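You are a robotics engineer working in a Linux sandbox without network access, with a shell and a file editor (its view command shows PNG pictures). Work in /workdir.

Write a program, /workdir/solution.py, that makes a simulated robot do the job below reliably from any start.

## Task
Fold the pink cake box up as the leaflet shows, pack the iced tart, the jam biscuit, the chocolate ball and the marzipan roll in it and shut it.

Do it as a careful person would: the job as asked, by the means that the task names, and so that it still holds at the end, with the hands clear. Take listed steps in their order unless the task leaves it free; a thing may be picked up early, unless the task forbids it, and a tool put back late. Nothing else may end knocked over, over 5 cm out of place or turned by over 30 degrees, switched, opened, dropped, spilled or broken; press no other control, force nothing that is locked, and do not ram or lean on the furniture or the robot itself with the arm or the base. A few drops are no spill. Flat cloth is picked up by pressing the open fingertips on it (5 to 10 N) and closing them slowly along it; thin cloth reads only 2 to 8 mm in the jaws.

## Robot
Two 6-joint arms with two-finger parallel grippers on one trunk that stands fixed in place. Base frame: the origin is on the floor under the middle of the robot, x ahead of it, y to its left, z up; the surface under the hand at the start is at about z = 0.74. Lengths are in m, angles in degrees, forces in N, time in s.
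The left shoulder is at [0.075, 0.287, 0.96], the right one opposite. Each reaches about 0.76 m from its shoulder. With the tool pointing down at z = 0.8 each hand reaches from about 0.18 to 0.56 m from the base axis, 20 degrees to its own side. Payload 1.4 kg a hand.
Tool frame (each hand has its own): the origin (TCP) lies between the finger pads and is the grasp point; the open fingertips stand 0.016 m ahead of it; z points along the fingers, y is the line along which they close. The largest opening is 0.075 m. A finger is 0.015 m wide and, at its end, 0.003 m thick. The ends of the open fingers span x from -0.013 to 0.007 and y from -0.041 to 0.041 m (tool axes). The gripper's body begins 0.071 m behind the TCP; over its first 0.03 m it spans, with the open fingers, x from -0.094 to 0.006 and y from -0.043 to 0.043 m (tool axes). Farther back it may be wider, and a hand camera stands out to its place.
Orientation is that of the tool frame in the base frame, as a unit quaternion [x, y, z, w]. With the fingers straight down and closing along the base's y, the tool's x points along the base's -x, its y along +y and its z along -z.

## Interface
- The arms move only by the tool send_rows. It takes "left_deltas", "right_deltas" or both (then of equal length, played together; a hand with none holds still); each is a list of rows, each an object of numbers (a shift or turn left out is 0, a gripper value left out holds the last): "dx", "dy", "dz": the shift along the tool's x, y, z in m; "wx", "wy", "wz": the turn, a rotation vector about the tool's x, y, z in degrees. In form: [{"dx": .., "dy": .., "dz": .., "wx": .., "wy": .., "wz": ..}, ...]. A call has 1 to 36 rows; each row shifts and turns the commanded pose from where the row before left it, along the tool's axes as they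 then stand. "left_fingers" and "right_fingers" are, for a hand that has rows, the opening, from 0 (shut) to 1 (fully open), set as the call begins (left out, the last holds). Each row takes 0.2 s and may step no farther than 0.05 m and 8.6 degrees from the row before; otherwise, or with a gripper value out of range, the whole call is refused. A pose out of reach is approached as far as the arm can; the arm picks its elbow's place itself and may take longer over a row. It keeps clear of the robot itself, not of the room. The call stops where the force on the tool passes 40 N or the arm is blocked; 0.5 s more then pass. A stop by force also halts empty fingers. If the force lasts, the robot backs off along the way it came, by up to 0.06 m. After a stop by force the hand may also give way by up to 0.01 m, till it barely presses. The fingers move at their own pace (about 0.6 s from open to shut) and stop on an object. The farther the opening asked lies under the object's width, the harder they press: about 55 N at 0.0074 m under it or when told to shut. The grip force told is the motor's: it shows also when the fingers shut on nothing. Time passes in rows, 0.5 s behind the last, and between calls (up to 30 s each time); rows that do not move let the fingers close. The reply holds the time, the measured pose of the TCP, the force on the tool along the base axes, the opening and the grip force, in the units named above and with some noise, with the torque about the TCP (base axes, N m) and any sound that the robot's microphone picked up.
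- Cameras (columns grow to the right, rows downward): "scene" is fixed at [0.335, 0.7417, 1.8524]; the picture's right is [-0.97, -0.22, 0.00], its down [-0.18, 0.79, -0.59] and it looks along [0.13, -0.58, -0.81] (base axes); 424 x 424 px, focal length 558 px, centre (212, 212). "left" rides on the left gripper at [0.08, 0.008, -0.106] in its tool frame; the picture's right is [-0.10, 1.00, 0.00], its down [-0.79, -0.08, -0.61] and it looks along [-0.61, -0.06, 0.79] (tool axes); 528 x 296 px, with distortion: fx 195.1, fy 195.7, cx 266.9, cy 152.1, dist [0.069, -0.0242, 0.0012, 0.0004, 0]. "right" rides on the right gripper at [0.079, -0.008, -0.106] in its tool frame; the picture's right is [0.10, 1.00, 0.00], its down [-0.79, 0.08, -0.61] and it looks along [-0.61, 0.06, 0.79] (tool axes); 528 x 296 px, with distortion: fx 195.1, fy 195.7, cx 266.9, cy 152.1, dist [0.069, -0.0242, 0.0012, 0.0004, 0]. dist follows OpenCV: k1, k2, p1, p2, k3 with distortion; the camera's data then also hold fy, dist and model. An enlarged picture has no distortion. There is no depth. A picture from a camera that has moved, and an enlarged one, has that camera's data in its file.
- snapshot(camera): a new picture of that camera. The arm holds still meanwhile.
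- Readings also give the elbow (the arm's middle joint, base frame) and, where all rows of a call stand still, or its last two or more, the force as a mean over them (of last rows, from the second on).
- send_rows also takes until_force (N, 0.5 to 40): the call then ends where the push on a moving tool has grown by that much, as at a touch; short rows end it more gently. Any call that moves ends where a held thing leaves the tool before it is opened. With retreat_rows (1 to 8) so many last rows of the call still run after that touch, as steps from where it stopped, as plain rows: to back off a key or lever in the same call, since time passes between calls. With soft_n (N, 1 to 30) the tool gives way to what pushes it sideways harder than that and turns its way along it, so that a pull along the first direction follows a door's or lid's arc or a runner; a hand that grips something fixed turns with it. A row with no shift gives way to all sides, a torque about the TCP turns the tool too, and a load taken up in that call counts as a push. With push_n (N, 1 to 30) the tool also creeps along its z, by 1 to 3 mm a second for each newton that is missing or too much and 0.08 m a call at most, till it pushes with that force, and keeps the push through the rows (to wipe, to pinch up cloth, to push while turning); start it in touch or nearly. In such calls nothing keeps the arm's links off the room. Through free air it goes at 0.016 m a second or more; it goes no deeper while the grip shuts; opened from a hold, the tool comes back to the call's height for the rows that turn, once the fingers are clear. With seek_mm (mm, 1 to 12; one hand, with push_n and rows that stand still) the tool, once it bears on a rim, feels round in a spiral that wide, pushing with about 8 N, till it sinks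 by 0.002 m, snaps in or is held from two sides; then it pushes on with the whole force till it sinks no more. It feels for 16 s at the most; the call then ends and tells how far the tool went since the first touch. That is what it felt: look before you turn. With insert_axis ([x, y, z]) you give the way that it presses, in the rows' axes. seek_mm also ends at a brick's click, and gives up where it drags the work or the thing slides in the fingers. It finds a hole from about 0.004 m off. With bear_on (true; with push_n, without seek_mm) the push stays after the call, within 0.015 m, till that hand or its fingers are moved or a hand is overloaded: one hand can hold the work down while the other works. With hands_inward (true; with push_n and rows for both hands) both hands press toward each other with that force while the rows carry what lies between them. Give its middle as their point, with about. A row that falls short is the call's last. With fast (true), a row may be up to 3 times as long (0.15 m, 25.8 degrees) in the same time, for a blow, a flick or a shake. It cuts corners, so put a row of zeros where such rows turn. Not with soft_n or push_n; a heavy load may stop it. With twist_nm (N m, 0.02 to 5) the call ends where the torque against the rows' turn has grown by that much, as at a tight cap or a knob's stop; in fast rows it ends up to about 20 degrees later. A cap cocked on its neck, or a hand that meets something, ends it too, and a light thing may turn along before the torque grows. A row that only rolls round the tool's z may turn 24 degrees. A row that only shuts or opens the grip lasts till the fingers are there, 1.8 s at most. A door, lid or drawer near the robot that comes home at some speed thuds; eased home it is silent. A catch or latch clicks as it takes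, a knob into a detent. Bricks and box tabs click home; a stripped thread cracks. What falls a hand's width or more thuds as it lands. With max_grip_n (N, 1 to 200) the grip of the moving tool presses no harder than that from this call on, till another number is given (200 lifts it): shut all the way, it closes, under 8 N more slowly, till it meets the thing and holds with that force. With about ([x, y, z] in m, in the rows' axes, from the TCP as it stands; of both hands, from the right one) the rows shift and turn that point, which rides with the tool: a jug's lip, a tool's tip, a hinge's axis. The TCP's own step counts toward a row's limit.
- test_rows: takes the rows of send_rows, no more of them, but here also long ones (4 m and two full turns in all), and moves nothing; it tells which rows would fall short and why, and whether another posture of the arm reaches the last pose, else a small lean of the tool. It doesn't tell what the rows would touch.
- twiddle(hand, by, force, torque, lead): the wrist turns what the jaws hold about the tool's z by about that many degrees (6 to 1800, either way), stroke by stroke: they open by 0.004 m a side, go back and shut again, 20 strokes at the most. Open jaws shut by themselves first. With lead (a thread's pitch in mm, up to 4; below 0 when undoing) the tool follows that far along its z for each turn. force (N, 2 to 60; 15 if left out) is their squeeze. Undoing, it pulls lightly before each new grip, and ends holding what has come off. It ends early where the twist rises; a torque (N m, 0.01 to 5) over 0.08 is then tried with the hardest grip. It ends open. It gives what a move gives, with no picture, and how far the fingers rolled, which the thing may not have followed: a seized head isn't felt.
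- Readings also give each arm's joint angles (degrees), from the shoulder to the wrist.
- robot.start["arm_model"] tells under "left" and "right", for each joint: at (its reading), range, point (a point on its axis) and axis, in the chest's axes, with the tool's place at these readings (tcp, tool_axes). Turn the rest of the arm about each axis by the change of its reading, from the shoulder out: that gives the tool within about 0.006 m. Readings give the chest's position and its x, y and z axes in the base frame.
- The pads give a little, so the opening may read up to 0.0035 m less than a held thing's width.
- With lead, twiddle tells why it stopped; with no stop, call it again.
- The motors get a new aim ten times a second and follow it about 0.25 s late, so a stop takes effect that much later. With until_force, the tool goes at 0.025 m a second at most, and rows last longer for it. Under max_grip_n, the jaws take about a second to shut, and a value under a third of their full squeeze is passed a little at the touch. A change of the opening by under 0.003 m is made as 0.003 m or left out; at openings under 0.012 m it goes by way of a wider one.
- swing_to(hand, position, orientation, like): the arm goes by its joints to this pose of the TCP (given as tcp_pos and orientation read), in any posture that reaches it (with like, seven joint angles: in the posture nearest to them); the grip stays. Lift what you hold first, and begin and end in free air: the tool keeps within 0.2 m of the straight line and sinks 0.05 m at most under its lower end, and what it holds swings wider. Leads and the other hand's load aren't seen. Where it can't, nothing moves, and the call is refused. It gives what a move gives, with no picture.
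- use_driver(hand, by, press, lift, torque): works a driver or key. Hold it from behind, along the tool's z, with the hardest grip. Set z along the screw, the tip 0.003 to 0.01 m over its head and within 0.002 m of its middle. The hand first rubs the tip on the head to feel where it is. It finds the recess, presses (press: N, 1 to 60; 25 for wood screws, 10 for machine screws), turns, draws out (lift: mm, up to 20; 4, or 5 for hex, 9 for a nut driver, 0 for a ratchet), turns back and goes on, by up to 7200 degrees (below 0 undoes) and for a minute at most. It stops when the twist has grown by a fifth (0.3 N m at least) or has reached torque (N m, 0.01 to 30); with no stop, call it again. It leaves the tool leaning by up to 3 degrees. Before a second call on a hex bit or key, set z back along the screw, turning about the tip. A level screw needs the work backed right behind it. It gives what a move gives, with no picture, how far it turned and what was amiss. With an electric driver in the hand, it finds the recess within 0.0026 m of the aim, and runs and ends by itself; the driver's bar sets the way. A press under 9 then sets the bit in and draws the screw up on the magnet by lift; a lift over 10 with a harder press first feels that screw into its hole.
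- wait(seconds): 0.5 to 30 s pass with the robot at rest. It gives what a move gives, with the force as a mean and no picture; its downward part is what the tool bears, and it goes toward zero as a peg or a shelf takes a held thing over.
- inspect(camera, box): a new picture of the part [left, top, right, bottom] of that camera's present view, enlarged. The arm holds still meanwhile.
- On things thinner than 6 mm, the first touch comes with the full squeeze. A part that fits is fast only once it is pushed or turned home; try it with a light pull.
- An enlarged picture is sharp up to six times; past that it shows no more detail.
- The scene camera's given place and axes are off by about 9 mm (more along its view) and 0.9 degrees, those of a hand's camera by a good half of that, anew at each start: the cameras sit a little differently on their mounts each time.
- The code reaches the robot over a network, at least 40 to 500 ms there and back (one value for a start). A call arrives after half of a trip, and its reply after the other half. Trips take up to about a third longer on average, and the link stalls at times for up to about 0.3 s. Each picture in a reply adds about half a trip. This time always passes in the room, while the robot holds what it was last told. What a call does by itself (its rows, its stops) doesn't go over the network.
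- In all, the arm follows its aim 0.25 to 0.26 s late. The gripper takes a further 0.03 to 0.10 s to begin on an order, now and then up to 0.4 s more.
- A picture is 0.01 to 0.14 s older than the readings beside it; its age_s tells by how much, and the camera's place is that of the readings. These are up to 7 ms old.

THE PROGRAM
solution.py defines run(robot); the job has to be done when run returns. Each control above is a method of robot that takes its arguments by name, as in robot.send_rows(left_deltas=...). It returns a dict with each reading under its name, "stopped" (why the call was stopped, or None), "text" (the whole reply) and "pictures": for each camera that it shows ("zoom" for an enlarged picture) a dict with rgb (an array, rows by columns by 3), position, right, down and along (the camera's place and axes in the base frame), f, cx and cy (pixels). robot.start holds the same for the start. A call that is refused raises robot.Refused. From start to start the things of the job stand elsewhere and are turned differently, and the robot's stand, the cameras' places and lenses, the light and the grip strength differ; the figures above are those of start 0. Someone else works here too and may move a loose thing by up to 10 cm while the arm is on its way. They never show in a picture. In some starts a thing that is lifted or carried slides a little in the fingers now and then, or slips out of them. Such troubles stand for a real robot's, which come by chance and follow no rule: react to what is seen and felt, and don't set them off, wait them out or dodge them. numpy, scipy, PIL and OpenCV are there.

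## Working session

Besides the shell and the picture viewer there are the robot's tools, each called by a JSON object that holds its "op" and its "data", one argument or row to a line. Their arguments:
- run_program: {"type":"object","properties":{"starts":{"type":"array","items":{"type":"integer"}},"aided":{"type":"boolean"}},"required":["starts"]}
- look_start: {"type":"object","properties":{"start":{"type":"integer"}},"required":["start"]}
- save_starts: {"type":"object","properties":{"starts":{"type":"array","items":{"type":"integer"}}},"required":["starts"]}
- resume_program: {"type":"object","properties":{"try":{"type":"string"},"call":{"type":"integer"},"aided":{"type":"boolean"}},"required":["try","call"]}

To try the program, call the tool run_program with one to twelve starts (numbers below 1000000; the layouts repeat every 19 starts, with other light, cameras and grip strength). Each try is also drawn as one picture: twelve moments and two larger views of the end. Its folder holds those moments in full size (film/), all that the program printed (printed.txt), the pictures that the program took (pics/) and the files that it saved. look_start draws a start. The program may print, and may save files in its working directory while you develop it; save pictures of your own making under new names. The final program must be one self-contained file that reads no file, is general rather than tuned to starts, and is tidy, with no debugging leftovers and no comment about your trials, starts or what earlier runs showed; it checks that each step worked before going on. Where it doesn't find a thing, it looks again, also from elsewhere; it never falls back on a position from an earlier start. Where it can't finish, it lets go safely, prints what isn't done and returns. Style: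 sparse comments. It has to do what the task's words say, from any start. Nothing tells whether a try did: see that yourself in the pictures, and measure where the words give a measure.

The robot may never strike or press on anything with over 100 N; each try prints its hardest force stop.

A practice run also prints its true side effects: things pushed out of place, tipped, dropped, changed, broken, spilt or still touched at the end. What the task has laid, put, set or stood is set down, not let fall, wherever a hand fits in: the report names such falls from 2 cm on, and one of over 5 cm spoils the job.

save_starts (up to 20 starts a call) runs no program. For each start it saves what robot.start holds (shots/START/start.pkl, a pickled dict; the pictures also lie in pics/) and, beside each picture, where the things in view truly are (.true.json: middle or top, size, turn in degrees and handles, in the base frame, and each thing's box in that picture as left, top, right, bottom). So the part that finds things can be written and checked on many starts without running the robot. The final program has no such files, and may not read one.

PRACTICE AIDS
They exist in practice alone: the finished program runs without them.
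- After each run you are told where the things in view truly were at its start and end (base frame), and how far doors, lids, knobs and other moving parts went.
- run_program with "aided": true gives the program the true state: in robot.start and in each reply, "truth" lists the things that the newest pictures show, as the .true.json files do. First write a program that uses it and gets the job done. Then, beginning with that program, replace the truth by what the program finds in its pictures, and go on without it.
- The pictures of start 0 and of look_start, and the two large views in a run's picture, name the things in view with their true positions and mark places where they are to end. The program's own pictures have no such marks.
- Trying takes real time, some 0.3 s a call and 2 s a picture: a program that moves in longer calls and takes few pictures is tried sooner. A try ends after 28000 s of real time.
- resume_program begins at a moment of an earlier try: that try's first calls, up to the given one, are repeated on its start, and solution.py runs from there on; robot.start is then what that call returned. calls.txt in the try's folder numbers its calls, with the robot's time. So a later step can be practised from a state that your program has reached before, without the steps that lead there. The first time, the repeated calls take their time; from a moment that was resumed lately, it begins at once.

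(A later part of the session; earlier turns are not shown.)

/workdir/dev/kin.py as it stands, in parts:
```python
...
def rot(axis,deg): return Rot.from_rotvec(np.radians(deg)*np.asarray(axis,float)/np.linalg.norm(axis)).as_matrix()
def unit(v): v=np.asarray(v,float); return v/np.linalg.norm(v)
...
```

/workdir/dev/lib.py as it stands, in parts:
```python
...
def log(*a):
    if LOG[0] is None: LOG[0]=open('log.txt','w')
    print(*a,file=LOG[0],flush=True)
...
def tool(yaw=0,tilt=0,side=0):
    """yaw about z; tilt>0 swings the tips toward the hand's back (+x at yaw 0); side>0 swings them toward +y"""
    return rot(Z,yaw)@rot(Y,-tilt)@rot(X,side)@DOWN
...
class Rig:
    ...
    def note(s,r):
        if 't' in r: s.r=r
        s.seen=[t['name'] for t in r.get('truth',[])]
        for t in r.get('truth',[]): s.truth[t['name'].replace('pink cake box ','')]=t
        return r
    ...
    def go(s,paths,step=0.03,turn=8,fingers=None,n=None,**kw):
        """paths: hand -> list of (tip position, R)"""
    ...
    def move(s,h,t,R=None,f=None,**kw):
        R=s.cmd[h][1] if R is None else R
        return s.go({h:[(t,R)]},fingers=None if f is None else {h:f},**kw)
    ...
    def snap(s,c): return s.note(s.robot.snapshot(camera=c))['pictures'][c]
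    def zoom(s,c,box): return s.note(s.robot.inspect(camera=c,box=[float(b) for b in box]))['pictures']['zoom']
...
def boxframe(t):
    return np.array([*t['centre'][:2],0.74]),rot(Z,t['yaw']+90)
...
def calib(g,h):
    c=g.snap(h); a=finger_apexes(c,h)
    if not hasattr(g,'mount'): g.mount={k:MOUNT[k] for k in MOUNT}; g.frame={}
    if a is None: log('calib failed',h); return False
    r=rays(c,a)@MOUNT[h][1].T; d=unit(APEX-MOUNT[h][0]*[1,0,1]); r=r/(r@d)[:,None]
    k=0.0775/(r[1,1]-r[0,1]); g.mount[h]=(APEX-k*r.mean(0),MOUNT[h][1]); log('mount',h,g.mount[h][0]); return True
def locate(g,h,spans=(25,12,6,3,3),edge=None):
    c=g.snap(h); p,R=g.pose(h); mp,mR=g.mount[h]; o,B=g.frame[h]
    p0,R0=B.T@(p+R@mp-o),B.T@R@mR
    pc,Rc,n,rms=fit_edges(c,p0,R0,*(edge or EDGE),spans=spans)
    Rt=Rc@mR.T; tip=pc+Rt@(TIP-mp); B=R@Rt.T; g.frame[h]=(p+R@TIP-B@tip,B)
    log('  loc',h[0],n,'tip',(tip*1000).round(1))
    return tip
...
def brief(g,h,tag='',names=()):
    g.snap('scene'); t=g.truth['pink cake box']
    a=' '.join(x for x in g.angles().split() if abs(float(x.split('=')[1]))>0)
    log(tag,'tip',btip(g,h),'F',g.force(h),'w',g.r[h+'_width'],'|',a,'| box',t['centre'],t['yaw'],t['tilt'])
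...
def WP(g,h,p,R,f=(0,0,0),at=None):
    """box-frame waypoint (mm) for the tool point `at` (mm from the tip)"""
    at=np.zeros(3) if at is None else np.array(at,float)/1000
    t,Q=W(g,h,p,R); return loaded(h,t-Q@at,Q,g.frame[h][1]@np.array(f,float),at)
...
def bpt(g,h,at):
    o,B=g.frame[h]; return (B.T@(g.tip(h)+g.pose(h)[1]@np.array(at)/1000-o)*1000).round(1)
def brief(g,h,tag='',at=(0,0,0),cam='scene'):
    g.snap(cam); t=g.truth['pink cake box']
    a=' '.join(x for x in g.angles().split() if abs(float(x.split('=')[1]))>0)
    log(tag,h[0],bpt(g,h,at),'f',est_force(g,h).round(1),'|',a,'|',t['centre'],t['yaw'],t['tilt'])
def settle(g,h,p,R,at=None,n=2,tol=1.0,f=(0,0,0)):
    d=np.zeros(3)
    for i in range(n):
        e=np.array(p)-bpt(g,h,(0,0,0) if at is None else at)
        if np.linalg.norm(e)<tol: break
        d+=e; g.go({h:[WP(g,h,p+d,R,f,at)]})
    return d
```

```bash
cd /workdir; d=$(ls -d runs/* | tail -1); cat $d/log.txt | cut -c1-220
```

```text
mount left [ 0.0841  0.0095 -0.1042]
  loc l 206 tip [ 21.6  98.5 140.5]
mount right [ 0.073  -0.0042 -0.1002]
  loc r 178 tip [ 20.7 -61.  102.8]
  loc r 160 tip [ 17.4 -61.   17.5]
hold r [ 15.6 -61.3   0.7] f [ -0.   -0.  -14.4] |  | [0.407, 0.15, 0.741] -84.0 0
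  txt: ['the right forearm leant on something, up to 8 N']
  loc l 116 tip [-73.2  70.1  13.5]
  loc l 108 tip [-77.7  60.5  12.4]
down l [-115.7   61.     1.3] f [ 1.3  0.3 -5. ] |  | [0.407, 0.15, 0.741] -84.0 0
  txt: ['left hand out of reach, approached as far as the arm can: row 5 (row 5: the arm would meet the other arm; short by 0.004 m and 1.0 degrees)']
edge l [-114.6   61.4    1.6] f [ 5.2  0.5 -4.2] |  | [0.407, 0.15, 0.741] -84.0 0
  txt: ['left hand out of reach, approached as far as the arm can: row 2 (row 2: the arm would meet the other arm; short by 0.003 m and 0.0 degrees)']
arc5 l [-114.6   61.4    1.6] f [ 3.7 -0.1  1.5] |  | [0.407, 0.15, 0.741] -84.0 0
  txt: ['left hand out of reach, approached as far as the arm can: row 1 (row 1: the arm would meet the other arm; short by 0.004 m and 0.0 degrees)']
arc10 l [-114.6   61.4    1.6] f [ 2.4 -0.6  5.7] |  | [0.407, 0.15, 0.741] -84.0 0
  txt: ['left hand out of reach, approached as far as the arm can: row 1 (row 1: the arm would meet the other arm; short by 0.003 m and 0.0 degrees)']
arc20 l [-114.6   61.4    1.6] f [-0.2 -1.4 13.5] |  | [0.407, 0.15, 0.741] -84.0 0
  txt: ['left hand out of reach, approached as far as the arm can: row 1 (row 1: the arm would meet the other arm; short by 0.004 m and 0.0 degrees)']
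arc30 l [-114.6   61.4    1.6] f [-2.8 -2.1 20.4] |  | [0.407, 0.15, 0.741] -84.0 0
  txt: ['left hand out of reach, approached as far as the arm can: row 2 (row 2: the arm would meet the other arm; short by 0.003 m and 0.0 degrees)']
arc45 l [-114.6   61.4    1.6] f [-6.2 -2.8 28.7] |  | [0.407, 0.15, 0.741] -84.0 0
  txt: ['left hand out of reach, approached as far as the arm can: row 1 (row 1: the arm would meet the other arm; short by 0.003 m and 1.0 degrees)']
arc60 l [-114.6   61.4    1.6] f [-8.9 -3.1 34.2] |  | [0.407, 0.15, 0.741] -84.0 0
relax l [-115.7   61.     0.6] f [-5.5 -1.4 18.5] |  | [0.407, 0.15, 0.741] -84.0 0
  stop: stopped in row 5 (left hand): the force on the tool passed its limit a
release l [-121.8   66.7    2.8] f [-1.5 -1.4 -6.3] |  | [0.408, 0.15, 0.741] -84.0 0
  txt: ['left hand out of reach, approached as far as the arm can: row 6 (row 6: the arm would meet the other arm; short by 0.007 m and 0.0 degrees)']
push l [-114.9   68.5    1.9] f [-2.7 -2.   7.9] |  | [0.408, 0.15, 0.741] -84.0 0
  txt: ['left hand out of reach, approached as far as the arm can: row 1 (row 1: the arm would meet the other arm; short by 0.005 m and 0.0 degrees)']
release l [-114.7   68.5    1.9] f [ 0.2 -2.  -0.6] |  | [0.408, 0.15, 0.741] -84.0 0
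  txt: ['left hand out of reach, approached as far as the arm can: row 1 (row 1: the arm would meet the other arm; short by 0.006 m and 0.0 degrees)']
push l [-114.5   68.5    1.9] f [-3.1 -1.5  7.8] |  | [0.408, 0.15, 0.741] -84.0 0
release l [-111.8   61.1    2.2] f [ -3.9   1.5 -14.7] |  | [0.408, 0.151, 0.741] -84.0 0
  txt: ['left hand out of reach, approached as far as the arm can: row 8 (row 8: the arm would meet the other arm; short by 0.004 m and 0.0 degrees)']
push l [-98.1  66.1   1.9] f [-5.8 -0.9  5.1] |  | [0.415, 0.152, 0.741] -88.0 0
release l [-105.5   60.1    1.9] f [ -3.7   3.4 -22. ] |  | [0.415, 0.152, 0.741] -88.0 0
  txt: ['left hand out of reach, approached as far as the arm can: row 10 (row 10: the arm would meet the other arm; short by 0.006 m and 0.0 degrees)']
push l [-100.5   64.4    1.3] f [-3.7  0.1  1.7] |  | [0.415, 0.152, 0.741] -88.0 0
release l [-107.2   59.1    2.2] f [ -2.4   4.7 -26. ] |  | [0.415, 0.152, 0.741] -88.0 0
later l [-107.4   59.1    2.3] f [ -2.2   4.8 -26.5] |  | [0.415, 0.152, 0.741] -88.0 0
```

```bash
cd /workdir/dev; cat >> lib.py <<'EOF'
def facing(d,flipy=False):
    y=unit(d)*(-1 if flipy else 1); return np.c_[np.cross(y,-Z),y,-Z]
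def pinch_lift(g,h,C,d,L,angles,flipy=False,inside=6,gap=3,grip=4,N=14):
    d=unit(d); C=np.array(C,float); ax=np.cross(d,Z); w=L+inside+gap; s=-1 if flipy else 1
    R=rot(ax,-1.5)@facing(d,flipy); at=np.array([0,-s*w/2,0]); P=C-inside*d+[0,0,1.5]
    g.go({h:[WP(g,h,P+[0,0,40],R,at=at)]},fingers={h:w/75},max_grip_n=200); locate(g,h)
    g.go({h:[WP(g,h,P+[0,0,8],R,at=at)]},step=0.015); locate(g,h); e=settle(g,h,P+[0,0,8],R,at); locate(g,h)
    M=P-R@at+e*[1,1,0]
    g.go({h:[WP(g,h,M,R),WP(g,h,M,R,(0,0,-10))]},step=0.005); locate(g,h); brief(g,h,'down',at,cam=h)
    log('  outer',bpt(g,h,-at))
    g.go({h:[WP(g,h,M,R,(0,0,-10))]},fingers={h:(L+2)/75},max_grip_n=grip,n=6); log('  w',g.r[h+'_width'],g.r[h+'_gripper_force']); locate(g,h); brief(g,h,'pinch',at,cam=h)
    at=np.array([0,-s*g.r[h+'_width']*500,0]); P=bpt(g,h,at)
    for a in angles:
        g.go({h:[WP(g,h,P,rot(ax,a)@R,(0,0,-N),at)]},step=0.005,turn=3); brief(g,h,f'rot{a} w={g.r[h+"_width"]}',at,cam=h)
    g.zoom(h,[150,80,380,210])
    g.go({h:[WP(g,h,P,rot(ax,a)@R,(0,0,-N),at)]},fingers={h:1},n=3); brief(g,h,'open',at,cam=h)
    g.go({h:[WP(g,h,P+70*(rot(ax,a)@Z),rot(ax,a)@R,at=at)]},step=0.015); brief(g,h,'off',at,cam=h)
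EOF
cat > ../solution.py <<'EOF'
import sys; sys.path.insert(0,'/workdir/dev')
from lib import *
def run(robot):
    g=Rig(robot); g.scene=robot.start['pictures']['scene']; L,Rt='left','right'
    o,B=boxframe(g.truth['pink cake box'])
    g.move(L,[0.42,0.25,0.88]); calib(g,L)
    g.frame={h:(o,B) for h in (L,Rt)}
    locate(g,L)
    pinch_lift(g,L,[-84,88.5,0],Y,54,(5,10,20,35,50))
    pinch_lift(g,L,[0,142.8,0],Y,54.4,(5,10,20,35,50))
    pinch_lift(g,L,[-58.5,30,0],-X,52,(5,10,20,30),flipy=True)
    g.go({L:[WP(g,L,[0,30,130],tool())]}); g.note(robot.wait(seconds=20)); brief(g,L,'later',cam=L)
EOF
```

```text
(no output)
```

{"op": "run_program", "data": {
  "starts": [0],
  "aided": true
}}

```text
start 0: the program ran to its end; ended at 102 s after 88 calls; force stops 0; side effects: none; picture: runs/010_start0/film.png
truly, at the start (base frame, m): pink cake box middle [0.407, 0.15, 0.741], turned -84.0 degrees; iced tart middle [0.486, -0.153, 0.756], turned -41.0 degrees; pink cake box inside top [0.411, 0.15, 0.742], turned -84.0 degrees; jam biscuit middle [0.558, -0.216, 0.756], turned -41.0 degrees; chocolate ball middle [0.407, -0.244, 0.759], turned -41.0 degrees; marzipan roll middle [0.48, -0.307, 0.756], turned -35.0 degrees; cake sheet middle [0.483, -0.23, 0.744], turned -41.0 degrees; pink cake box front wall middle [0.323, 0.141, 0.741], turned to 0.0 degrees (shut 90.0, open 0.0); pink cake box right front ear middle [0.337, 0.028, 0.741], turned to -0.0 degrees (shut 90.0, open 0.0); pink cake box left front ear middle [0.312, 0.254, 0.741], turned to -0.0 degrees (shut 90.0, open 0.0); pink cake box right inner wall middle [0.426, -0.022, 0.741], turned to 0.0 degrees (shut 90.0, open 0.0); pink cake box right outer wall middle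 [0.42, 0.034, 0.741], turned to -0.0 degrees (shut 90.0, open 0.0); pink cake box right wall top middle [0.423, 0.005, 0.741], turned to 0.0 degrees (shut 90.0, open 0.0); pink cake box left outer wall middle [0.394, 0.266, 0.741], turned to -0.0 degrees (shut 90.0, open 0.0); pink cake box left wall top middle [0.391, 0.294, 0.741], turned to 0.0 degrees (shut 90.0, open 0.0); pink cake box back wall middle [0.491, 0.159, 0.741], turned to -0.0 degrees (shut 90.0, open 0.0)
truly, at the end (base frame, m): pink cake box middle [0.428, 0.123, 0.741], turned -80.0 degrees; iced tart middle [0.486, -0.155, 0.756], turned -41.0 degrees; pink cake box inside top [0.432, 0.124, 0.742], turned -80.0 degrees; jam biscuit middle [0.559, -0.218, 0.756], turned -41.0 degrees; chocolate ball middle [0.408, -0.246, 0.759], turned -41.0 degrees; marzipan roll middle [0.48, -0.309, 0.756], turned -35.0 degrees; pink cake box front wall middle [0.345, 0.108, 0.741], turned to 0.2 degrees (shut 90.0, open 0.0); pink cake box left outer wall middle [0.407, 0.238, 0.741], turned to 0.2 degrees (shut 90.0, open 0.0); pink cake box back wall middle [0.511, 0.138, 0.741], turned to -0.0 degrees (shut 90.0, open 0.0); pink cake box left front ear middle [0.326, 0.22, 0.743], turned to 4.0 degrees (shut 90.0, open 0.0); pink cake box left wall top middle [0.402, 0.266, 0.741], turned to 1.0 degrees (shut 90.0, open 0.0); pink cake box left back ear middle [0.489, 0.25, 0.741], turned to 0.1 degrees (shut 90.0, open 0.0); pink cake box left inner wall middle [0.397, 0.293, 0.744], turned to 5.1 degrees (shut 90.0, open 0.0); pink cake box right outer wall middle [0.449, 0.008, 0.741], turned to 0.1 degrees (shut 90.0, open 0.0); pink cake box right front ear middle [0.366, -0.004, 0.741], turned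 to 0.1 degrees (shut 90.0, open 0.0); pink cake box right back ear middle [0.53, 0.025, 0.741], turned to 0.1 degrees (shut 90.0, open 0.0)
truly, parts that move: pink cake box front wall turns from 90 (shut) to 0 (open) degrees: 0 at the start, 0 to 9.2 on the way, 0.2 at the end; pink cake box right front ear turns from 90 (shut) to 0 (open) degrees: -0 at the start, -0 to 0.1 on the way, 0.1 at the end; pink cake box left front ear turns from 90 (shut) to 0 (open) degrees: -0 at the start, -0 to 11.1 on the way, 4 at the end; pink cake box right inner wall turns from 90 (shut) to 0 (open) degrees: 0 at the start, 0 to 0 on the way, 0 at the end; pink cake box right outer wall turns from 90 (shut) to 0 (open) degrees: -0 at the start, -0 to 0.1 on the way, 0.1 at the end; pink cake box right wall top turns from 90 (shut) to 0 (open) degrees: 0 at the start, 0 to 0 on the way, -0 at the end; pink cake box left outer wall turns from 90 (shut) to 0 (open) degrees: -0 at the start, -0.1 to 0.5 on the way, 0.2 at the end; pink cake box left wall top turns from 90 (shut) to 0 (open) degrees: 0 at the start, 0 to 11 on the way, 1 at the end
```

```bash
cd /workdir; d=$(ls -d runs/* | tail -1); cat $d/log.txt | cut -c1-220
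```

```text
mount left [ 0.0841  0.0095 -0.1042]
  loc l 207 tip [ 21.3  98.8 140. ]
  loc l 156 tip [-82.4 117.3  41.3]
  loc l 142 tip [-82.1 115.9   9.7]
  loc l 141 tip [-85.2 112.    8.3]
  loc l 132 tip [-84.  113.    1.7]
down l [-84.   81.5   2.7] f [ -0.2   0.  -10.1] |  | [0.407, 0.15, 0.741] -84.0 0
  outer [-83.9 144.5   0.7]
  w 0.0581 4.8
  loc l 132 tip [-83.8 112.2   1. ]
pinch l [-83.8  80.7   2.1] f [  0.1   0.2 -11. ] |  | [0.407, 0.15, 0.741] -84.0 0
rot5 w=0.0581 l [-83.6  83.3   2.2] f [  0.2   2.1 -14.2] | lfe=6 | [0.407, 0.15, 0.741] -84.0 0
rot10 w=0.0577 l [-83.4  82.6   2.4] f [  0.2   2.2 -13.8] | lfe=11 | [0.407, 0.15, 0.741] -84.0 0
rot20 w=0.0556 l [-82.3  82.7   2.8] f [  0.2   1.9 -13.8] | lfe=4 | [0.408, 0.147, 0.741] -83.0 0
rot35 w=0.0553 l [-82.5  80.7   2.9] f [  0.4   2.1 -14.1] | lfe=4 | [0.408, 0.147, 0.741] -83.0 0
rot50 w=0.0553 l [-82.8  80.1   2.9] f [  0.4   1.9 -13.8] | lfe=4 | [0.408, 0.147, 0.741] -83.0 0
open l [-82.5  85.3   9.3] f [ -0.1   1.9 -16. ] | lfe=4 | [0.408, 0.147, 0.741] -83.0 0
off l [-82.8  30.7  45.9] f [-0.2 -0.6  0.7] | lfe=4 | [0.42, 0.127, 0.741] -80.0 0
  loc l 132 tip [  4.4 188.4  41.3]
  loc l 134 tip [  0.2 170.3  11.4]
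  loc l 137 tip [  0.  167.    8.1]
  loc l 131 tip [  1.1 167.7   0.1]
down l [  1.  136.1   1.1] f [-0.   0.2 -9.3] | lfe=4 | [0.42, 0.127, 0.741] -80.0 0
  outer [  1.2 199.4  -0.9]
  w 0.0605 3.9
  loc l 125 tip [  1.1 167.   -0. ]
pinch l [  1.  135.3   1.2] f [ 0.   0.3 -9.8] | lfe=4 | [0.42, 0.127, 0.741] -80.0 0
rot5 w=0.0605 l [  0.9 136.9   0.9] f [  0.2   2.5 -13.5] | lfe=4 lwt=3 liw=3 | [0.42, 0.127, 0.741] -80.0 0
rot10 w=0.0605 l [  0.9 135.4   1.3] f [  0.3   2.5 -13.7] | lfe=4 lwt=6 liw=6 | [0.42, 0.127, 0.741] -80.0 0
rot20 w=0.0574 l [  1.4 135.2   1.6] f [  0.4   2.4 -13.6] | lfe=4 lwt=11 liw=12 | [0.421, 0.127, 0.741] -80.0 0
rot35 w=0.0556 l [  1.6 132.8   1.7] f [  0.5   2.3 -13.8] | lfe=4 lwt=1 liw=5 | [0.421, 0.127, 0.741] -80.0 0
rot50 w=0.0553 l [  1.6 132.    1.2] f [  0.5   2.2 -13.5] | lfe=4 lwt=1 liw=5 | [0.421, 0.127, 0.741] -80.0 0
open l [  1.8 138.3   8.3] f [  0.3   1.7 -15.3] | lfe=4 lwt=1 liw=5 | [0.421, 0.127, 0.741] -80.0 0
  margin left [0.4021 0.2287 0.8059] -2.975343776862317 [ 26.4775  65.2992  58.529   90.9753 128.8386  48.7582]
  txt: ['left hand out of reach, approached as far as the arm can: row 7 (row 7: joint 4 at its end (1 is at the shoulder); short by 0.008 m and 1.0 degrees)']
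off l [ 2.1 88.8 36.7] f [-0.7 -3.3  5.1] | lfe=4 lwt=1 liw=5 | [0.424, 0.122, 0.741] -80.0 0
  loc l 98 tip [-84.7  48.   26.6]
  loc l 72 tip [-84.5  27.7  -7.5]
  loc l 93 tip [-78.9  34.   22.7]
  loc l 83 tip [-79.2  28.4   3.3]
down l [-48.7  28.3   4.2] f [ 0.1  0.  -9.9] | lfe=4 lwt=1 liw=5 | [0.424, 0.122, 0.741] -80.0 0
  outer [-109.7   28.5    2.4]
  w 0.0546 3.0
  loc l 82 tip [-81.8  28.4   3.1]
pinch l [-51.3  28.5   3.9] f [ -0.1   0.  -10.1] | lfe=4 lwt=1 liw=5 | [0.424, 0.122, 0.741] -80.0 0
rot5 w=0.0542 l [-54.5  28.9   3.1] f [ -2.2  -0.  -11.9] | fw=4 lfe=4 lwt=1 liw=5 | [0.424, 0.122, 0.741] -80.0 0
rot10 w=0.0542 l [-54.2  29.2   3. ] f [ -2.3  -0.2 -11.5] | fw=9 lfe=4 lwt=1 liw=5 | [0.424, 0.122, 0.741] -80.0 0
rot20 w=0.0536 l [-53.1  29.8   2.2] f [ -1.6  -0.1 -11.9] | lfe=4 lwt=1 liw=5 | [0.424, 0.122, 0.741] -80.0 0
rot30 w=0.0532 l [-53.   30.2   2. ] f [ -1.3  -0.1 -11.9] | lfe=4 lwt=1 liw=5 | [0.424, 0.122, 0.741] -80.0 0
open l [-61.1  30.5   6.9] f [ -0.7   0.4 -13.7] | lfe=4 lwt=1 liw=5 | [0.424, 0.122, 0.741] -80.0 0
off l [-21.1  32.7  55.1] f [ 1.2 -0.   6.4] | lfe=4 lwt=1 liw=5 | [0.428, 0.123, 0.741] -80.0 0
later l [ -0.7  34.4 121.3] f [-0.4  1.4  5.3] | lfe=4 lwt=1 liw=5 | [0.428, 0.123, 0.741] -80.0 0
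```

```bash
cd /workdir/dev; python3 - <<'EOF'
s=open('lib.py').read()
i=s.index("    g.go({h:[WP(g,h,M,R),WP(g,h,M,R,(0,0,-10))]},step=0.005); locate(g,h); brief(g,h,'down'")
s=s[:i]+'''    g.go({h:[WP(g,h,M,R),WP(g,h,M,R,(0,0,-N))]},step=0.005)
    g.go({h:[WP(g,h,M,R,(0,0,-N))]},fingers={h:(L-4)/75},max_grip_n=grip,n=6); log('  w',g.r[h+'_width'],g.r[h+'_gripper_force'])
    at=np.array([0,-s*g.r[h+'_width']*500,0]); P=bpt(g,h,at)
    g.go({h:[WP(g,h,P,rot(ax,a)@R,(0,0,-N),at) for a in np.arange(5,angles+1,5)]},step=0.02,turn=8); a=angles; brief(g,h,f'rot{a} w={g.r[h+"_width"]}',at,cam=h)
    g.zoom(h,[150,80,380,210])
    g.go({h:[WP(g,h,P+[0,0,3],rot(ax,a)@R,at=at)]},n=2); brief(g,h,'unload',at,cam=h)
    g.go({h:[WP(g,h,P+[0,0,8],rot(ax,a)@R,at=at)]},fingers={h:1},n=3); brief(g,h,'open',at,cam=h)
    g.go({h:[WP(g,h,P+[0,0,70],R,at=at)]},step=0.015); brief(g,h,'off',at,cam=h)
'''
s=s.replace("log('  loc',h[0],n,'tip',(tip*1000).round(1))","(n<100 and log('  loc',h[0],n,'tip',(tip*1000).round(1)))")
open('lib.py','w').write(s)
EOF
cat > ../solution.py <<'EOF'
import sys; sys.path.insert(0,'/workdir/dev')
from lib import *
def run(robot):
    g=Rig(robot); g.scene=robot.start['pictures']['scene']; L,Rt='left','right'
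    o,B=boxframe(g.truth['pink cake box'])
    g.move(L,[0.42,0.25,0.88]); calib(g,L)
    g.frame={h:(o,B) for h in (L,Rt)}
    locate(g,L)
    pinch_lift(g,L,[-58.5,30,0],-X,52,30,flipy=True,grip=5,N=16)
    g.go({L:[WP(g,L,[0,100,110],tool())]}); locate(g,L)
    pinch_lift(g,L,[0,142.8,0],Y,54.4,45,grip=5,N=16)
    g.go({L:[WP(g,L,[40,60,110],tool())]}); locate(g,L)
    pinch_lift(g,L,[84,88.5,0],Y,54,35,grip=4,N=16)
    g.go({L:[WP(g,L,[0,30,130],tool())]}); g.note(robot.wait(seconds=20)); brief(g,L,'later',cam=L)
EOF
```

```text
(no output)
```

{"op": "run_program", "data": {
  "starts": [0],
  "aided": true
}}

```text
start 0: the program ran to its end; ended at 97 s after 62 calls; force stops 0; side effects: none; picture: runs/011_start0/film.png
truly, at the start (base frame, m): pink cake box middle [0.407, 0.15, 0.741], turned -84.0 degrees; iced tart middle [0.486, -0.153, 0.756], turned -41.0 degrees; pink cake box inside top [0.411, 0.15, 0.742], turned -84.0 degrees; jam biscuit middle [0.558, -0.216, 0.756], turned -41.0 degrees; chocolate ball middle [0.407, -0.244, 0.759], turned -41.0 degrees; marzipan roll middle [0.48, -0.307, 0.756], turned -35.0 degrees; cake sheet middle [0.483, -0.23, 0.744], turned -41.0 degrees; pink cake box front wall middle [0.323, 0.141, 0.741], turned to 0.0 degrees (shut 90.0, open 0.0); pink cake box right front ear middle [0.337, 0.028, 0.741], turned to -0.0 degrees (shut 90.0, open 0.0); pink cake box left front ear middle [0.312, 0.254, 0.741], turned to -0.0 degrees (shut 90.0, open 0.0); pink cake box right inner wall middle [0.426, -0.022, 0.741], turned to 0.0 degrees (shut 90.0, open 0.0); pink cake box right outer wall middle [0.42, 0.034, 0.741], turned to -0.0 degrees (shut 90.0, open 0.0); pink cake box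 right wall top middle [0.423, 0.005, 0.741], turned to 0.0 degrees (shut 90.0, open 0.0); pink cake box left outer wall middle [0.394, 0.266, 0.741], turned to -0.0 degrees (shut 90.0, open 0.0); pink cake box left wall top middle [0.391, 0.294, 0.741], turned to 0.0 degrees (shut 90.0, open 0.0); pink cake box back wall middle [0.491, 0.159, 0.741], turned to -0.0 degrees (shut 90.0, open 0.0)
truly, at the end (base frame, m): pink cake box middle [0.406, 0.147, 0.741], turned -83.0 degrees; iced tart middle [0.486, -0.153, 0.756], turned -41.0 degrees; pink cake box inside top [0.41, 0.147, 0.742], turned -83.0 degrees; jam biscuit middle [0.558, -0.216, 0.756], turned -41.0 degrees; chocolate ball middle [0.407, -0.244, 0.759], turned -41.0 degrees; marzipan roll middle [0.48, -0.307, 0.756], turned -35.0 degrees; pink cake box left outer wall middle [0.392, 0.263, 0.741], turned to 0.0 degrees (shut 90.0, open 0.0); pink cake box back wall middle [0.49, 0.157, 0.741], turned to -0.0 degrees (shut 90.0, open 0.0); pink cake box front wall middle [0.322, 0.137, 0.741], turned to 1.0 degrees (shut 90.0, open 0.0); pink cake box left wall top middle [0.389, 0.291, 0.741], turned to 1.4 degrees (shut 90.0, open 0.0); pink cake box left back ear middle [0.475, 0.27, 0.741], turned to 0.3 degrees (shut 90.0, open 0.0); pink cake box left front ear middle [0.31, 0.251, 0.741], turned to 0.0 degrees (shut 90.0, open 0.0); pink cake box left inner wall middle [0.386, 0.319, 0.742], turned to 0.1 degrees (shut 90.0, open 0.0); pink cake box right outer wall middle [0.419, 0.031, 0.741], turned to 0.0 degrees (shut 90.0, open 0.0); pink cake box right back ear middle [0.501, 0.043, 0.741], turned to 0.1 degrees (shut 90.0, open 0.0); pink cake box right front ear middle [0.336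, 0.024, 0.741], turned to -0.0 degrees (shut 90.0, open 0.0)
truly, parts that move: pink cake box front wall turns from 90 (shut) to 0 (open) degrees: 0 at the start, 0 to 1 on the way, 1 at the end; pink cake box right front ear turns from 90 (shut) to 0 (open) degrees: -0 at the start, -0 to -0 on the way, -0 at the end; pink cake box left front ear turns from 90 (shut) to 0 (open) degrees: -0 at the start, -0 to -0 on the way, 0 at the end; pink cake box right inner wall turns from 90 (shut) to 0 (open) degrees: 0 at the start, 0 to 0 on the way, 0 at the end; pink cake box right outer wall turns from 90 (shut) to 0 (open) degrees: -0 at the start, -0 to 0.1 on the way, 0 at the end; pink cake box right wall top turns from 90 (shut) to 0 (open) degrees: 0 at the start, 0 to 0 on the way, -0 at the end; pink cake box left outer wall turns from 90 (shut) to 0 (open) degrees: -0 at the start, -0.1 to 0.3 on the way, 0 at the end; pink cake box left wall top turns from 90 (shut) to 0 (open) degrees: 0 at the start, 0 to 1.4 on the way, 1.4 at the end
```

```bash
cd /workdir; d=$(ls -d runs/* | tail -1); cat $d/log.txt | cut -c1-220
```

```text
mount left [ 0.0841  0.0095 -0.1042]
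  loc l 90 tip [-81.   31.    9.7]
  loc l 90 tip [-83.9  28.8   7.4]
  w 0.0549 3.3
rot30 w=0.0465 l [-54.6  30.2  -1.4] f [ -1.7  -0.6 -14.2] | fw=1 | [0.405, 0.15, 0.741] -84.0 0
unload l [-59.8  31.8   3. ] f [ 0.2 -0.8  1.2] | fw=1 | [0.404, 0.15, 0.741] -84.0 0
open l [-62.6  29.7   8.9] f [ 0.7 -0.2  0.7] | fw=1 | [0.405, 0.15, 0.741] -84.0 0
off l [-58.3  28.4  71. ] f [0.  0.1 0.3] | fw=1 | [0.405, 0.15, 0.741] -84.0 0
  w 0.0588 7.2
rot45 w=0.049 l [ -0.  132.7  -2. ] f [  0.7   2.7 -15.9] | fw=1 lwt=1 | [0.405, 0.149, 0.741] -84.0 0
unload l [ -2.  137.3   3.4] f [ 0.   0.8 -1.4] | fw=1 lwt=1 | [0.405, 0.149, 0.741] -84.0 0
open l [ -2.  144.7  10.9] f [-0.1 -0.9 -1.8] | fw=1 lwt=1 | [0.405, 0.149, 0.741] -84.0 0
off l [ -0.3 138.   67.1] f [-0.1 -0.   0.9] | fw=1 lwt=1 | [0.406, 0.148, 0.741] -83.0 0
  w 0.0605 1.9
rot35 w=0.049 l [83.2 76.9 -0.6] f [  0.8   2.8 -15.2] | fw=1 lwt=1 | [0.406, 0.15, 0.741] -83.0 0
unload l [80.5 84.8  3.5] f [ 0.6  0.  -0.5] | fw=1 lwt=1 | [0.405, 0.151, 0.741] -83.0 0
open l [80.2 90.8 10.6] f [-0.  -1.3 -1.2] | fw=1 lwt=1 | [0.406, 0.148, 0.741] -83.0 0
off l [81.7 83.2 66.9] f [ 0.1 -0.1  0.8] | fw=1 lwt=1 | [0.406, 0.147, 0.741] -83.0 0
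later l [  1.2  29.5 128.7] f [ 0.2  0.  -0.1] | fw=1 lwt=1 | [0.406, 0.147, 0.741] -83.0 0
```

```bash
cd /workdir/dev; cat >> lib.py <<'EOF'
def trial(g,h,C,d,L,name,flipy=False,inside=6,gap=3,grip=4,N0=10,N=14,cmd=-4,rate=2.5,top=20,tilt=1.5,share=0.5,wait=6):
    d=unit(d); C=np.array(C,float); ax=np.cross(d,Z); w=L+inside+gap; s=-1 if flipy else 1
    R=rot(ax,-tilt)@facing(d,flipy); at=np.array([0,-s*w/2,0]); P=C-inside*d+[0,0,1.5]
    g.go({h:[WP(g,h,P+[0,0,60],R,at=at)]},fingers={h:w/75},max_grip_n=200); locate(g,h)
    g.go({h:[WP(g,h,P+[0,0,8],R,at=at)]},step=0.015); e=settle(g,h,P+[0,0,8],R,at,n=1); locate(g,h); e=e+settle(g,h,P+e+[0,0,8],R,at,n=0)
    M=P-R@at+e*[1,1,0]; a0=at*(2*share-1)
    g.go({h:[WP(g,h,M+R@a0,R,at=a0),WP(g,h,M+R@a0,R,(0,0,-N0),a0)]},step=0.005)
    i0=(bpt(g,h,at)-C)@d; dz=bpt(g,h,at)[2]-bpt(g,h,-at)[2]
    g.go({h:[WP(g,h,M+R@a0,R,(0,0,-N0),a0)]},fingers={h:(L+cmd)/75},max_grip_n=grip,n=wait); w1=g.r[h+'_width']*1000; gf=g.r[h+'_gripper_force']
    at=np.array([0,-s*w1/2,0]); P=bpt(g,h,at); T=[]
    for k,a in enumerate(np.arange(rate,top+.01,rate)):
        b=min(1,a/5); ab=a0+(at-a0)*b; Q=rot(ax,a)@R; T.append(WP(g,h,P+Q@(ab-at),Q,(0,0,-N0-(N-N0)*b),ab))
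    g.go({h:T},n=1); w2=g.r[h+'_width']*1000; g.snap(h); ang=g.truth[name]['now']
    g.go({h:[WP(g,h,P+[0,0,2],Q,at=at)]},n=3)
    g.go({h:[WP(g,h,P+[0,0,12],Q,at=at)]},fingers={h:1},n=3,max_grip_n=200)
    g.go({h:[WP(g,h,P+[0,0,40],R,at=at)]},step=0.015); g.snap(h); rest=g.truth[name]['now']
    if rest>1:
        E=C+d*(L-8)+[0,0,1]; g.go({h:[WP(g,h,E+[0,0,40],R)]},fingers={h:0}); g.go({h:[WP(g,h,E,R),WP(g,h,E,R,(0,0,-5))]},step=0.007); g.go({h:[WP(g,h,E+[0,0,40],R)]}); g.snap(h)
    return f'in0 {i0:.1f} dz {dz:.1f} w {w:.0f}>{w1:.1f}>{w2:.1f} gf {gf} ANGLE {ang} rest {rest} flat {g.truth[name]["now"]}'
EOF
sed -i "s/(n<100 and log/(n<60 and log/" lib.py
cat > ../solution.py <<'EOF'
import sys; sys.path.insert(0,'/workdir/dev')
from lib import *
def run(robot):
    g=Rig(robot); g.scene=robot.start['pictures']['scene']; L,Rt='left','right'
    o,B=boxframe(g.truth['pink cake box'])
    g.move(L,[0.42,0.25,0.88]); calib(g,L)
    g.frame={h:(o,B) for h in (L,Rt)}
    locate(g,L)
    for kw in (dict(),dict(rate=1),dict(grip=8,inside=10),dict(grip=8,inside=10,rate=1),dict(grip=8,inside=10,N0=16,N=20,share=0.7),dict(grip=200,inside=8,cmd=3),dict(grip=12,inside=12,N0=20,N=25,share=0.7),dict(grip=8,inside=10,N0=16,N=20,share=0.7,tilt=3),dict(grip=6,inside=10,N0=6,N=16,wait=10)):
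        log(kw,trial(g,L,[-58.5,35,0],-X,52,'front wall',flipy=True,**kw))
EOF
```

```text
(no output)
```

{"op": "run_program", "data": {
  "starts": [0],
  "aided": true
}}

```text
start 0: the program ran to its end; ended at 197 s after 148 calls; force stops 2, the hardest at 40 N; side effects: none; picture: runs/012_start0/film.png
truly, at the start (base frame, m): pink cake box middle [0.407, 0.15, 0.741], turned -84.0 degrees; iced tart middle [0.486, -0.153, 0.756], turned -41.0 degrees; pink cake box inside top [0.411, 0.15, 0.742], turned -84.0 degrees; jam biscuit middle [0.558, -0.216, 0.756], turned -41.0 degrees; chocolate ball middle [0.407, -0.244, 0.759], turned -41.0 degrees; marzipan roll middle [0.48, -0.307, 0.756], turned -35.0 degrees; cake sheet middle [0.483, -0.23, 0.744], turned -41.0 degrees; pink cake box front wall middle [0.323, 0.141, 0.741], turned to 0.0 degrees (shut 90.0, open 0.0); pink cake box right front ear middle [0.337, 0.028, 0.741], turned to -0.0 degrees (shut 90.0, open 0.0); pink cake box left front ear middle [0.312, 0.254, 0.741], turned to -0.0 degrees (shut 90.0, open 0.0); pink cake box right inner wall middle [0.426, -0.022, 0.741], turned to 0.0 degrees (shut 90.0, open 0.0); pink cake box right outer wall middle [0.42, 0.034, 0.741], turned to -0.0 degrees (shut 90.0, open 0.0); pink cake box right wall top middle [0.423, 0.005, 0.741], turned to 0.0 degrees (shut 90.0, open 0.0); pink cake box left outer wall middle [0.394, 0.266, 0.741], turned to -0.0 degrees (shut 90.0, open 0.0); pink cake box left wall top middle [0.391, 0.294, 0.741], turned to 0.0 degrees (shut 90.0, open 0.0); pink cake box back wall middle [0.491, 0.159, 0.741], turned to -0.0 degrees (shut 90.0, open 0.0)
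truly, at the end (base frame, m): pink cake box middle [0.414, 0.152, 0.741], turned -90.0 degrees; iced tart middle [0.486, -0.153, 0.756], turned -41.0 degrees; pink cake box inside top [0.418, 0.152, 0.742], turned -90.0 degrees; jam biscuit middle [0.558, -0.216, 0.756], turned -41.0 degrees; chocolate ball middle [0.407, -0.244, 0.759], turned -41.0 degrees; marzipan roll middle [0.48, -0.307, 0.756], turned -35.0 degrees; pink cake box front wall middle [0.33, 0.152, 0.744], turned to 7.6 degrees (shut 90.0, open 0.0); pink cake box left front ear middle [0.331, 0.266, 0.744], turned to 0.3 degrees (shut 90.0, open 0.0); pink cake box left outer wall middle [0.414, 0.269, 0.741], turned to 0.2 degrees (shut 90.0, open 0.0); pink cake box right front ear middle [0.331, 0.038, 0.744], turned to 0.2 degrees (shut 90.0, open 0.0); pink cake box left wall top middle [0.414, 0.297, 0.741], turned to -0.1 degrees (shut 90.0, open 0.0); pink cake box left inner wall middle [0.414, 0.325, 0.741], turned to -0.1 degrees (shut 90.0, open 0.0); pink cake box right outer wall middle [0.414, 0.035, 0.741], turned to 0.1 degrees (shut 90.0, open 0.0); pink cake box back wall middle [0.499, 0.152, 0.741], turned to -0.3 degrees (shut 90.0, open 0.0); pink cake box left back ear middle [0.497, 0.266, 0.741], turned to 0.2 degrees (shut 90.0, open 0.0); pink cake box right wall top middle [0.414, 0.007, 0.741], turned to -0.1 degrees (shut 90.0, open 0.0)
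truly, parts that move: pink cake box front wall turns from 90 (shut) to 0 (open) degrees: 0 at the start, 0 to 27.9 on the way, 7.6 at the end; pink cake box right front ear turns from 90 (shut) to 0 (open) degrees: -0 at the start, -0 to 0.2 on the way, 0.2 at the end; pink cake box left front ear turns from 90 (shut) to 0 (open) degrees: -0 at the start, -0 to 0.3 on the way, 0.3 at the end; pink cake box right inner wall turns from 90 (shut) to 0 (open) degrees: 0 at the start, 0 to 0 on the way, 0 at the end; pink cake box right outer wall turns from 90 (shut) to 0 (open) degrees: -0 at the start, -0 to 0.3 on the way, 0.1 at the end; pink cake box right wall top turns from 90 (shut) to 0 (open) degrees: 0 at the start, -0.1 to 0 on the way, -0.1 at the end; pink cake box left outer wall turns from 90 (shut) to 0 (open) degrees: -0 at the start, -0 to 0.5 on the way, 0.2 at the end; pink cake box left wall top turns from 90 (shut) to 0 (open) degrees: 0 at the start, -0.1 to 0 on the way, -0.1 at the end
```

```bash
cd /workdir; d=$(ls -d runs/* | tail -1); cat $d/log.txt | cut -c1-220
```

```text
mount left [ 0.0841  0.0095 -0.1042]
{} in0 -5.1 dz 1.4 w 61>53.2>48.6 gf 3.7 ANGLE 0.7 rest 0.7 flat 0.7
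{'rate': 1} in0 -5.2 dz 1.2 w 61>53.2>48.6 gf 3.7 ANGLE 0.1 rest 0.7 flat 0.7
{'grip': 8, 'inside': 10} in0 -9.8 dz 1.4 w 65>50.0>47.6 gf 5.0 ANGLE 20.7 rest 4.7 flat 4.1
  stop: stopped in row 3 (left hand): the held thing left the tool; the comman
{'grip': 8, 'inside': 10, 'rate': 1} in0 -7.7 dz 1.5 w 65>48.6>48.6 gf 5.8 ANGLE 24.5 rest 7.8 flat 6.2
  stop: stopped in row 8 (left hand): the force on the tool passed its limit a
{'grip': 8, 'inside': 10, 'N0': 16, 'N': 20, 'share': 0.7} in0 -9.4 dz 1.3 w 65>58.4>53.6 gf 8.9 ANGLE 7.9 rest 7.9 flat 6.2
{'grip': 200, 'inside': 8, 'cmd': 3} in0 -8.1 dz 1.8 w 63>56.3>55.3 gf 6.8 ANGLE 27.9 rest 9.6 flat 7.6
  stop: stopped in row 1 (left hand): the force on the tool passed its limit a
{'grip': 12, 'inside': 12, 'N0': 20, 'N': 25, 'share': 0.7} in0 -8.5 dz 1.5 w 67>58.8>60.5 gf 0.1 ANGLE 8.2 rest 8.2 flat 7.6
{'grip': 8, 'inside': 10, 'N0': 16, 'N': 20, 'share': 0.7, 'tilt': 3} in0 -8.7 dz 10.4 w 65>49.0>48.3 gf 0.1 ANGLE 3.5 rest 7.3 flat 7.7
{'grip': 6, 'inside': 10, 'N0': 6, 'N': 16, 'wait': 10} in0 -11.8 dz 9.8 w 65>46.9>46.5 gf 0.6 ANGLE 3.8 rest 7.3 flat 7.6
```

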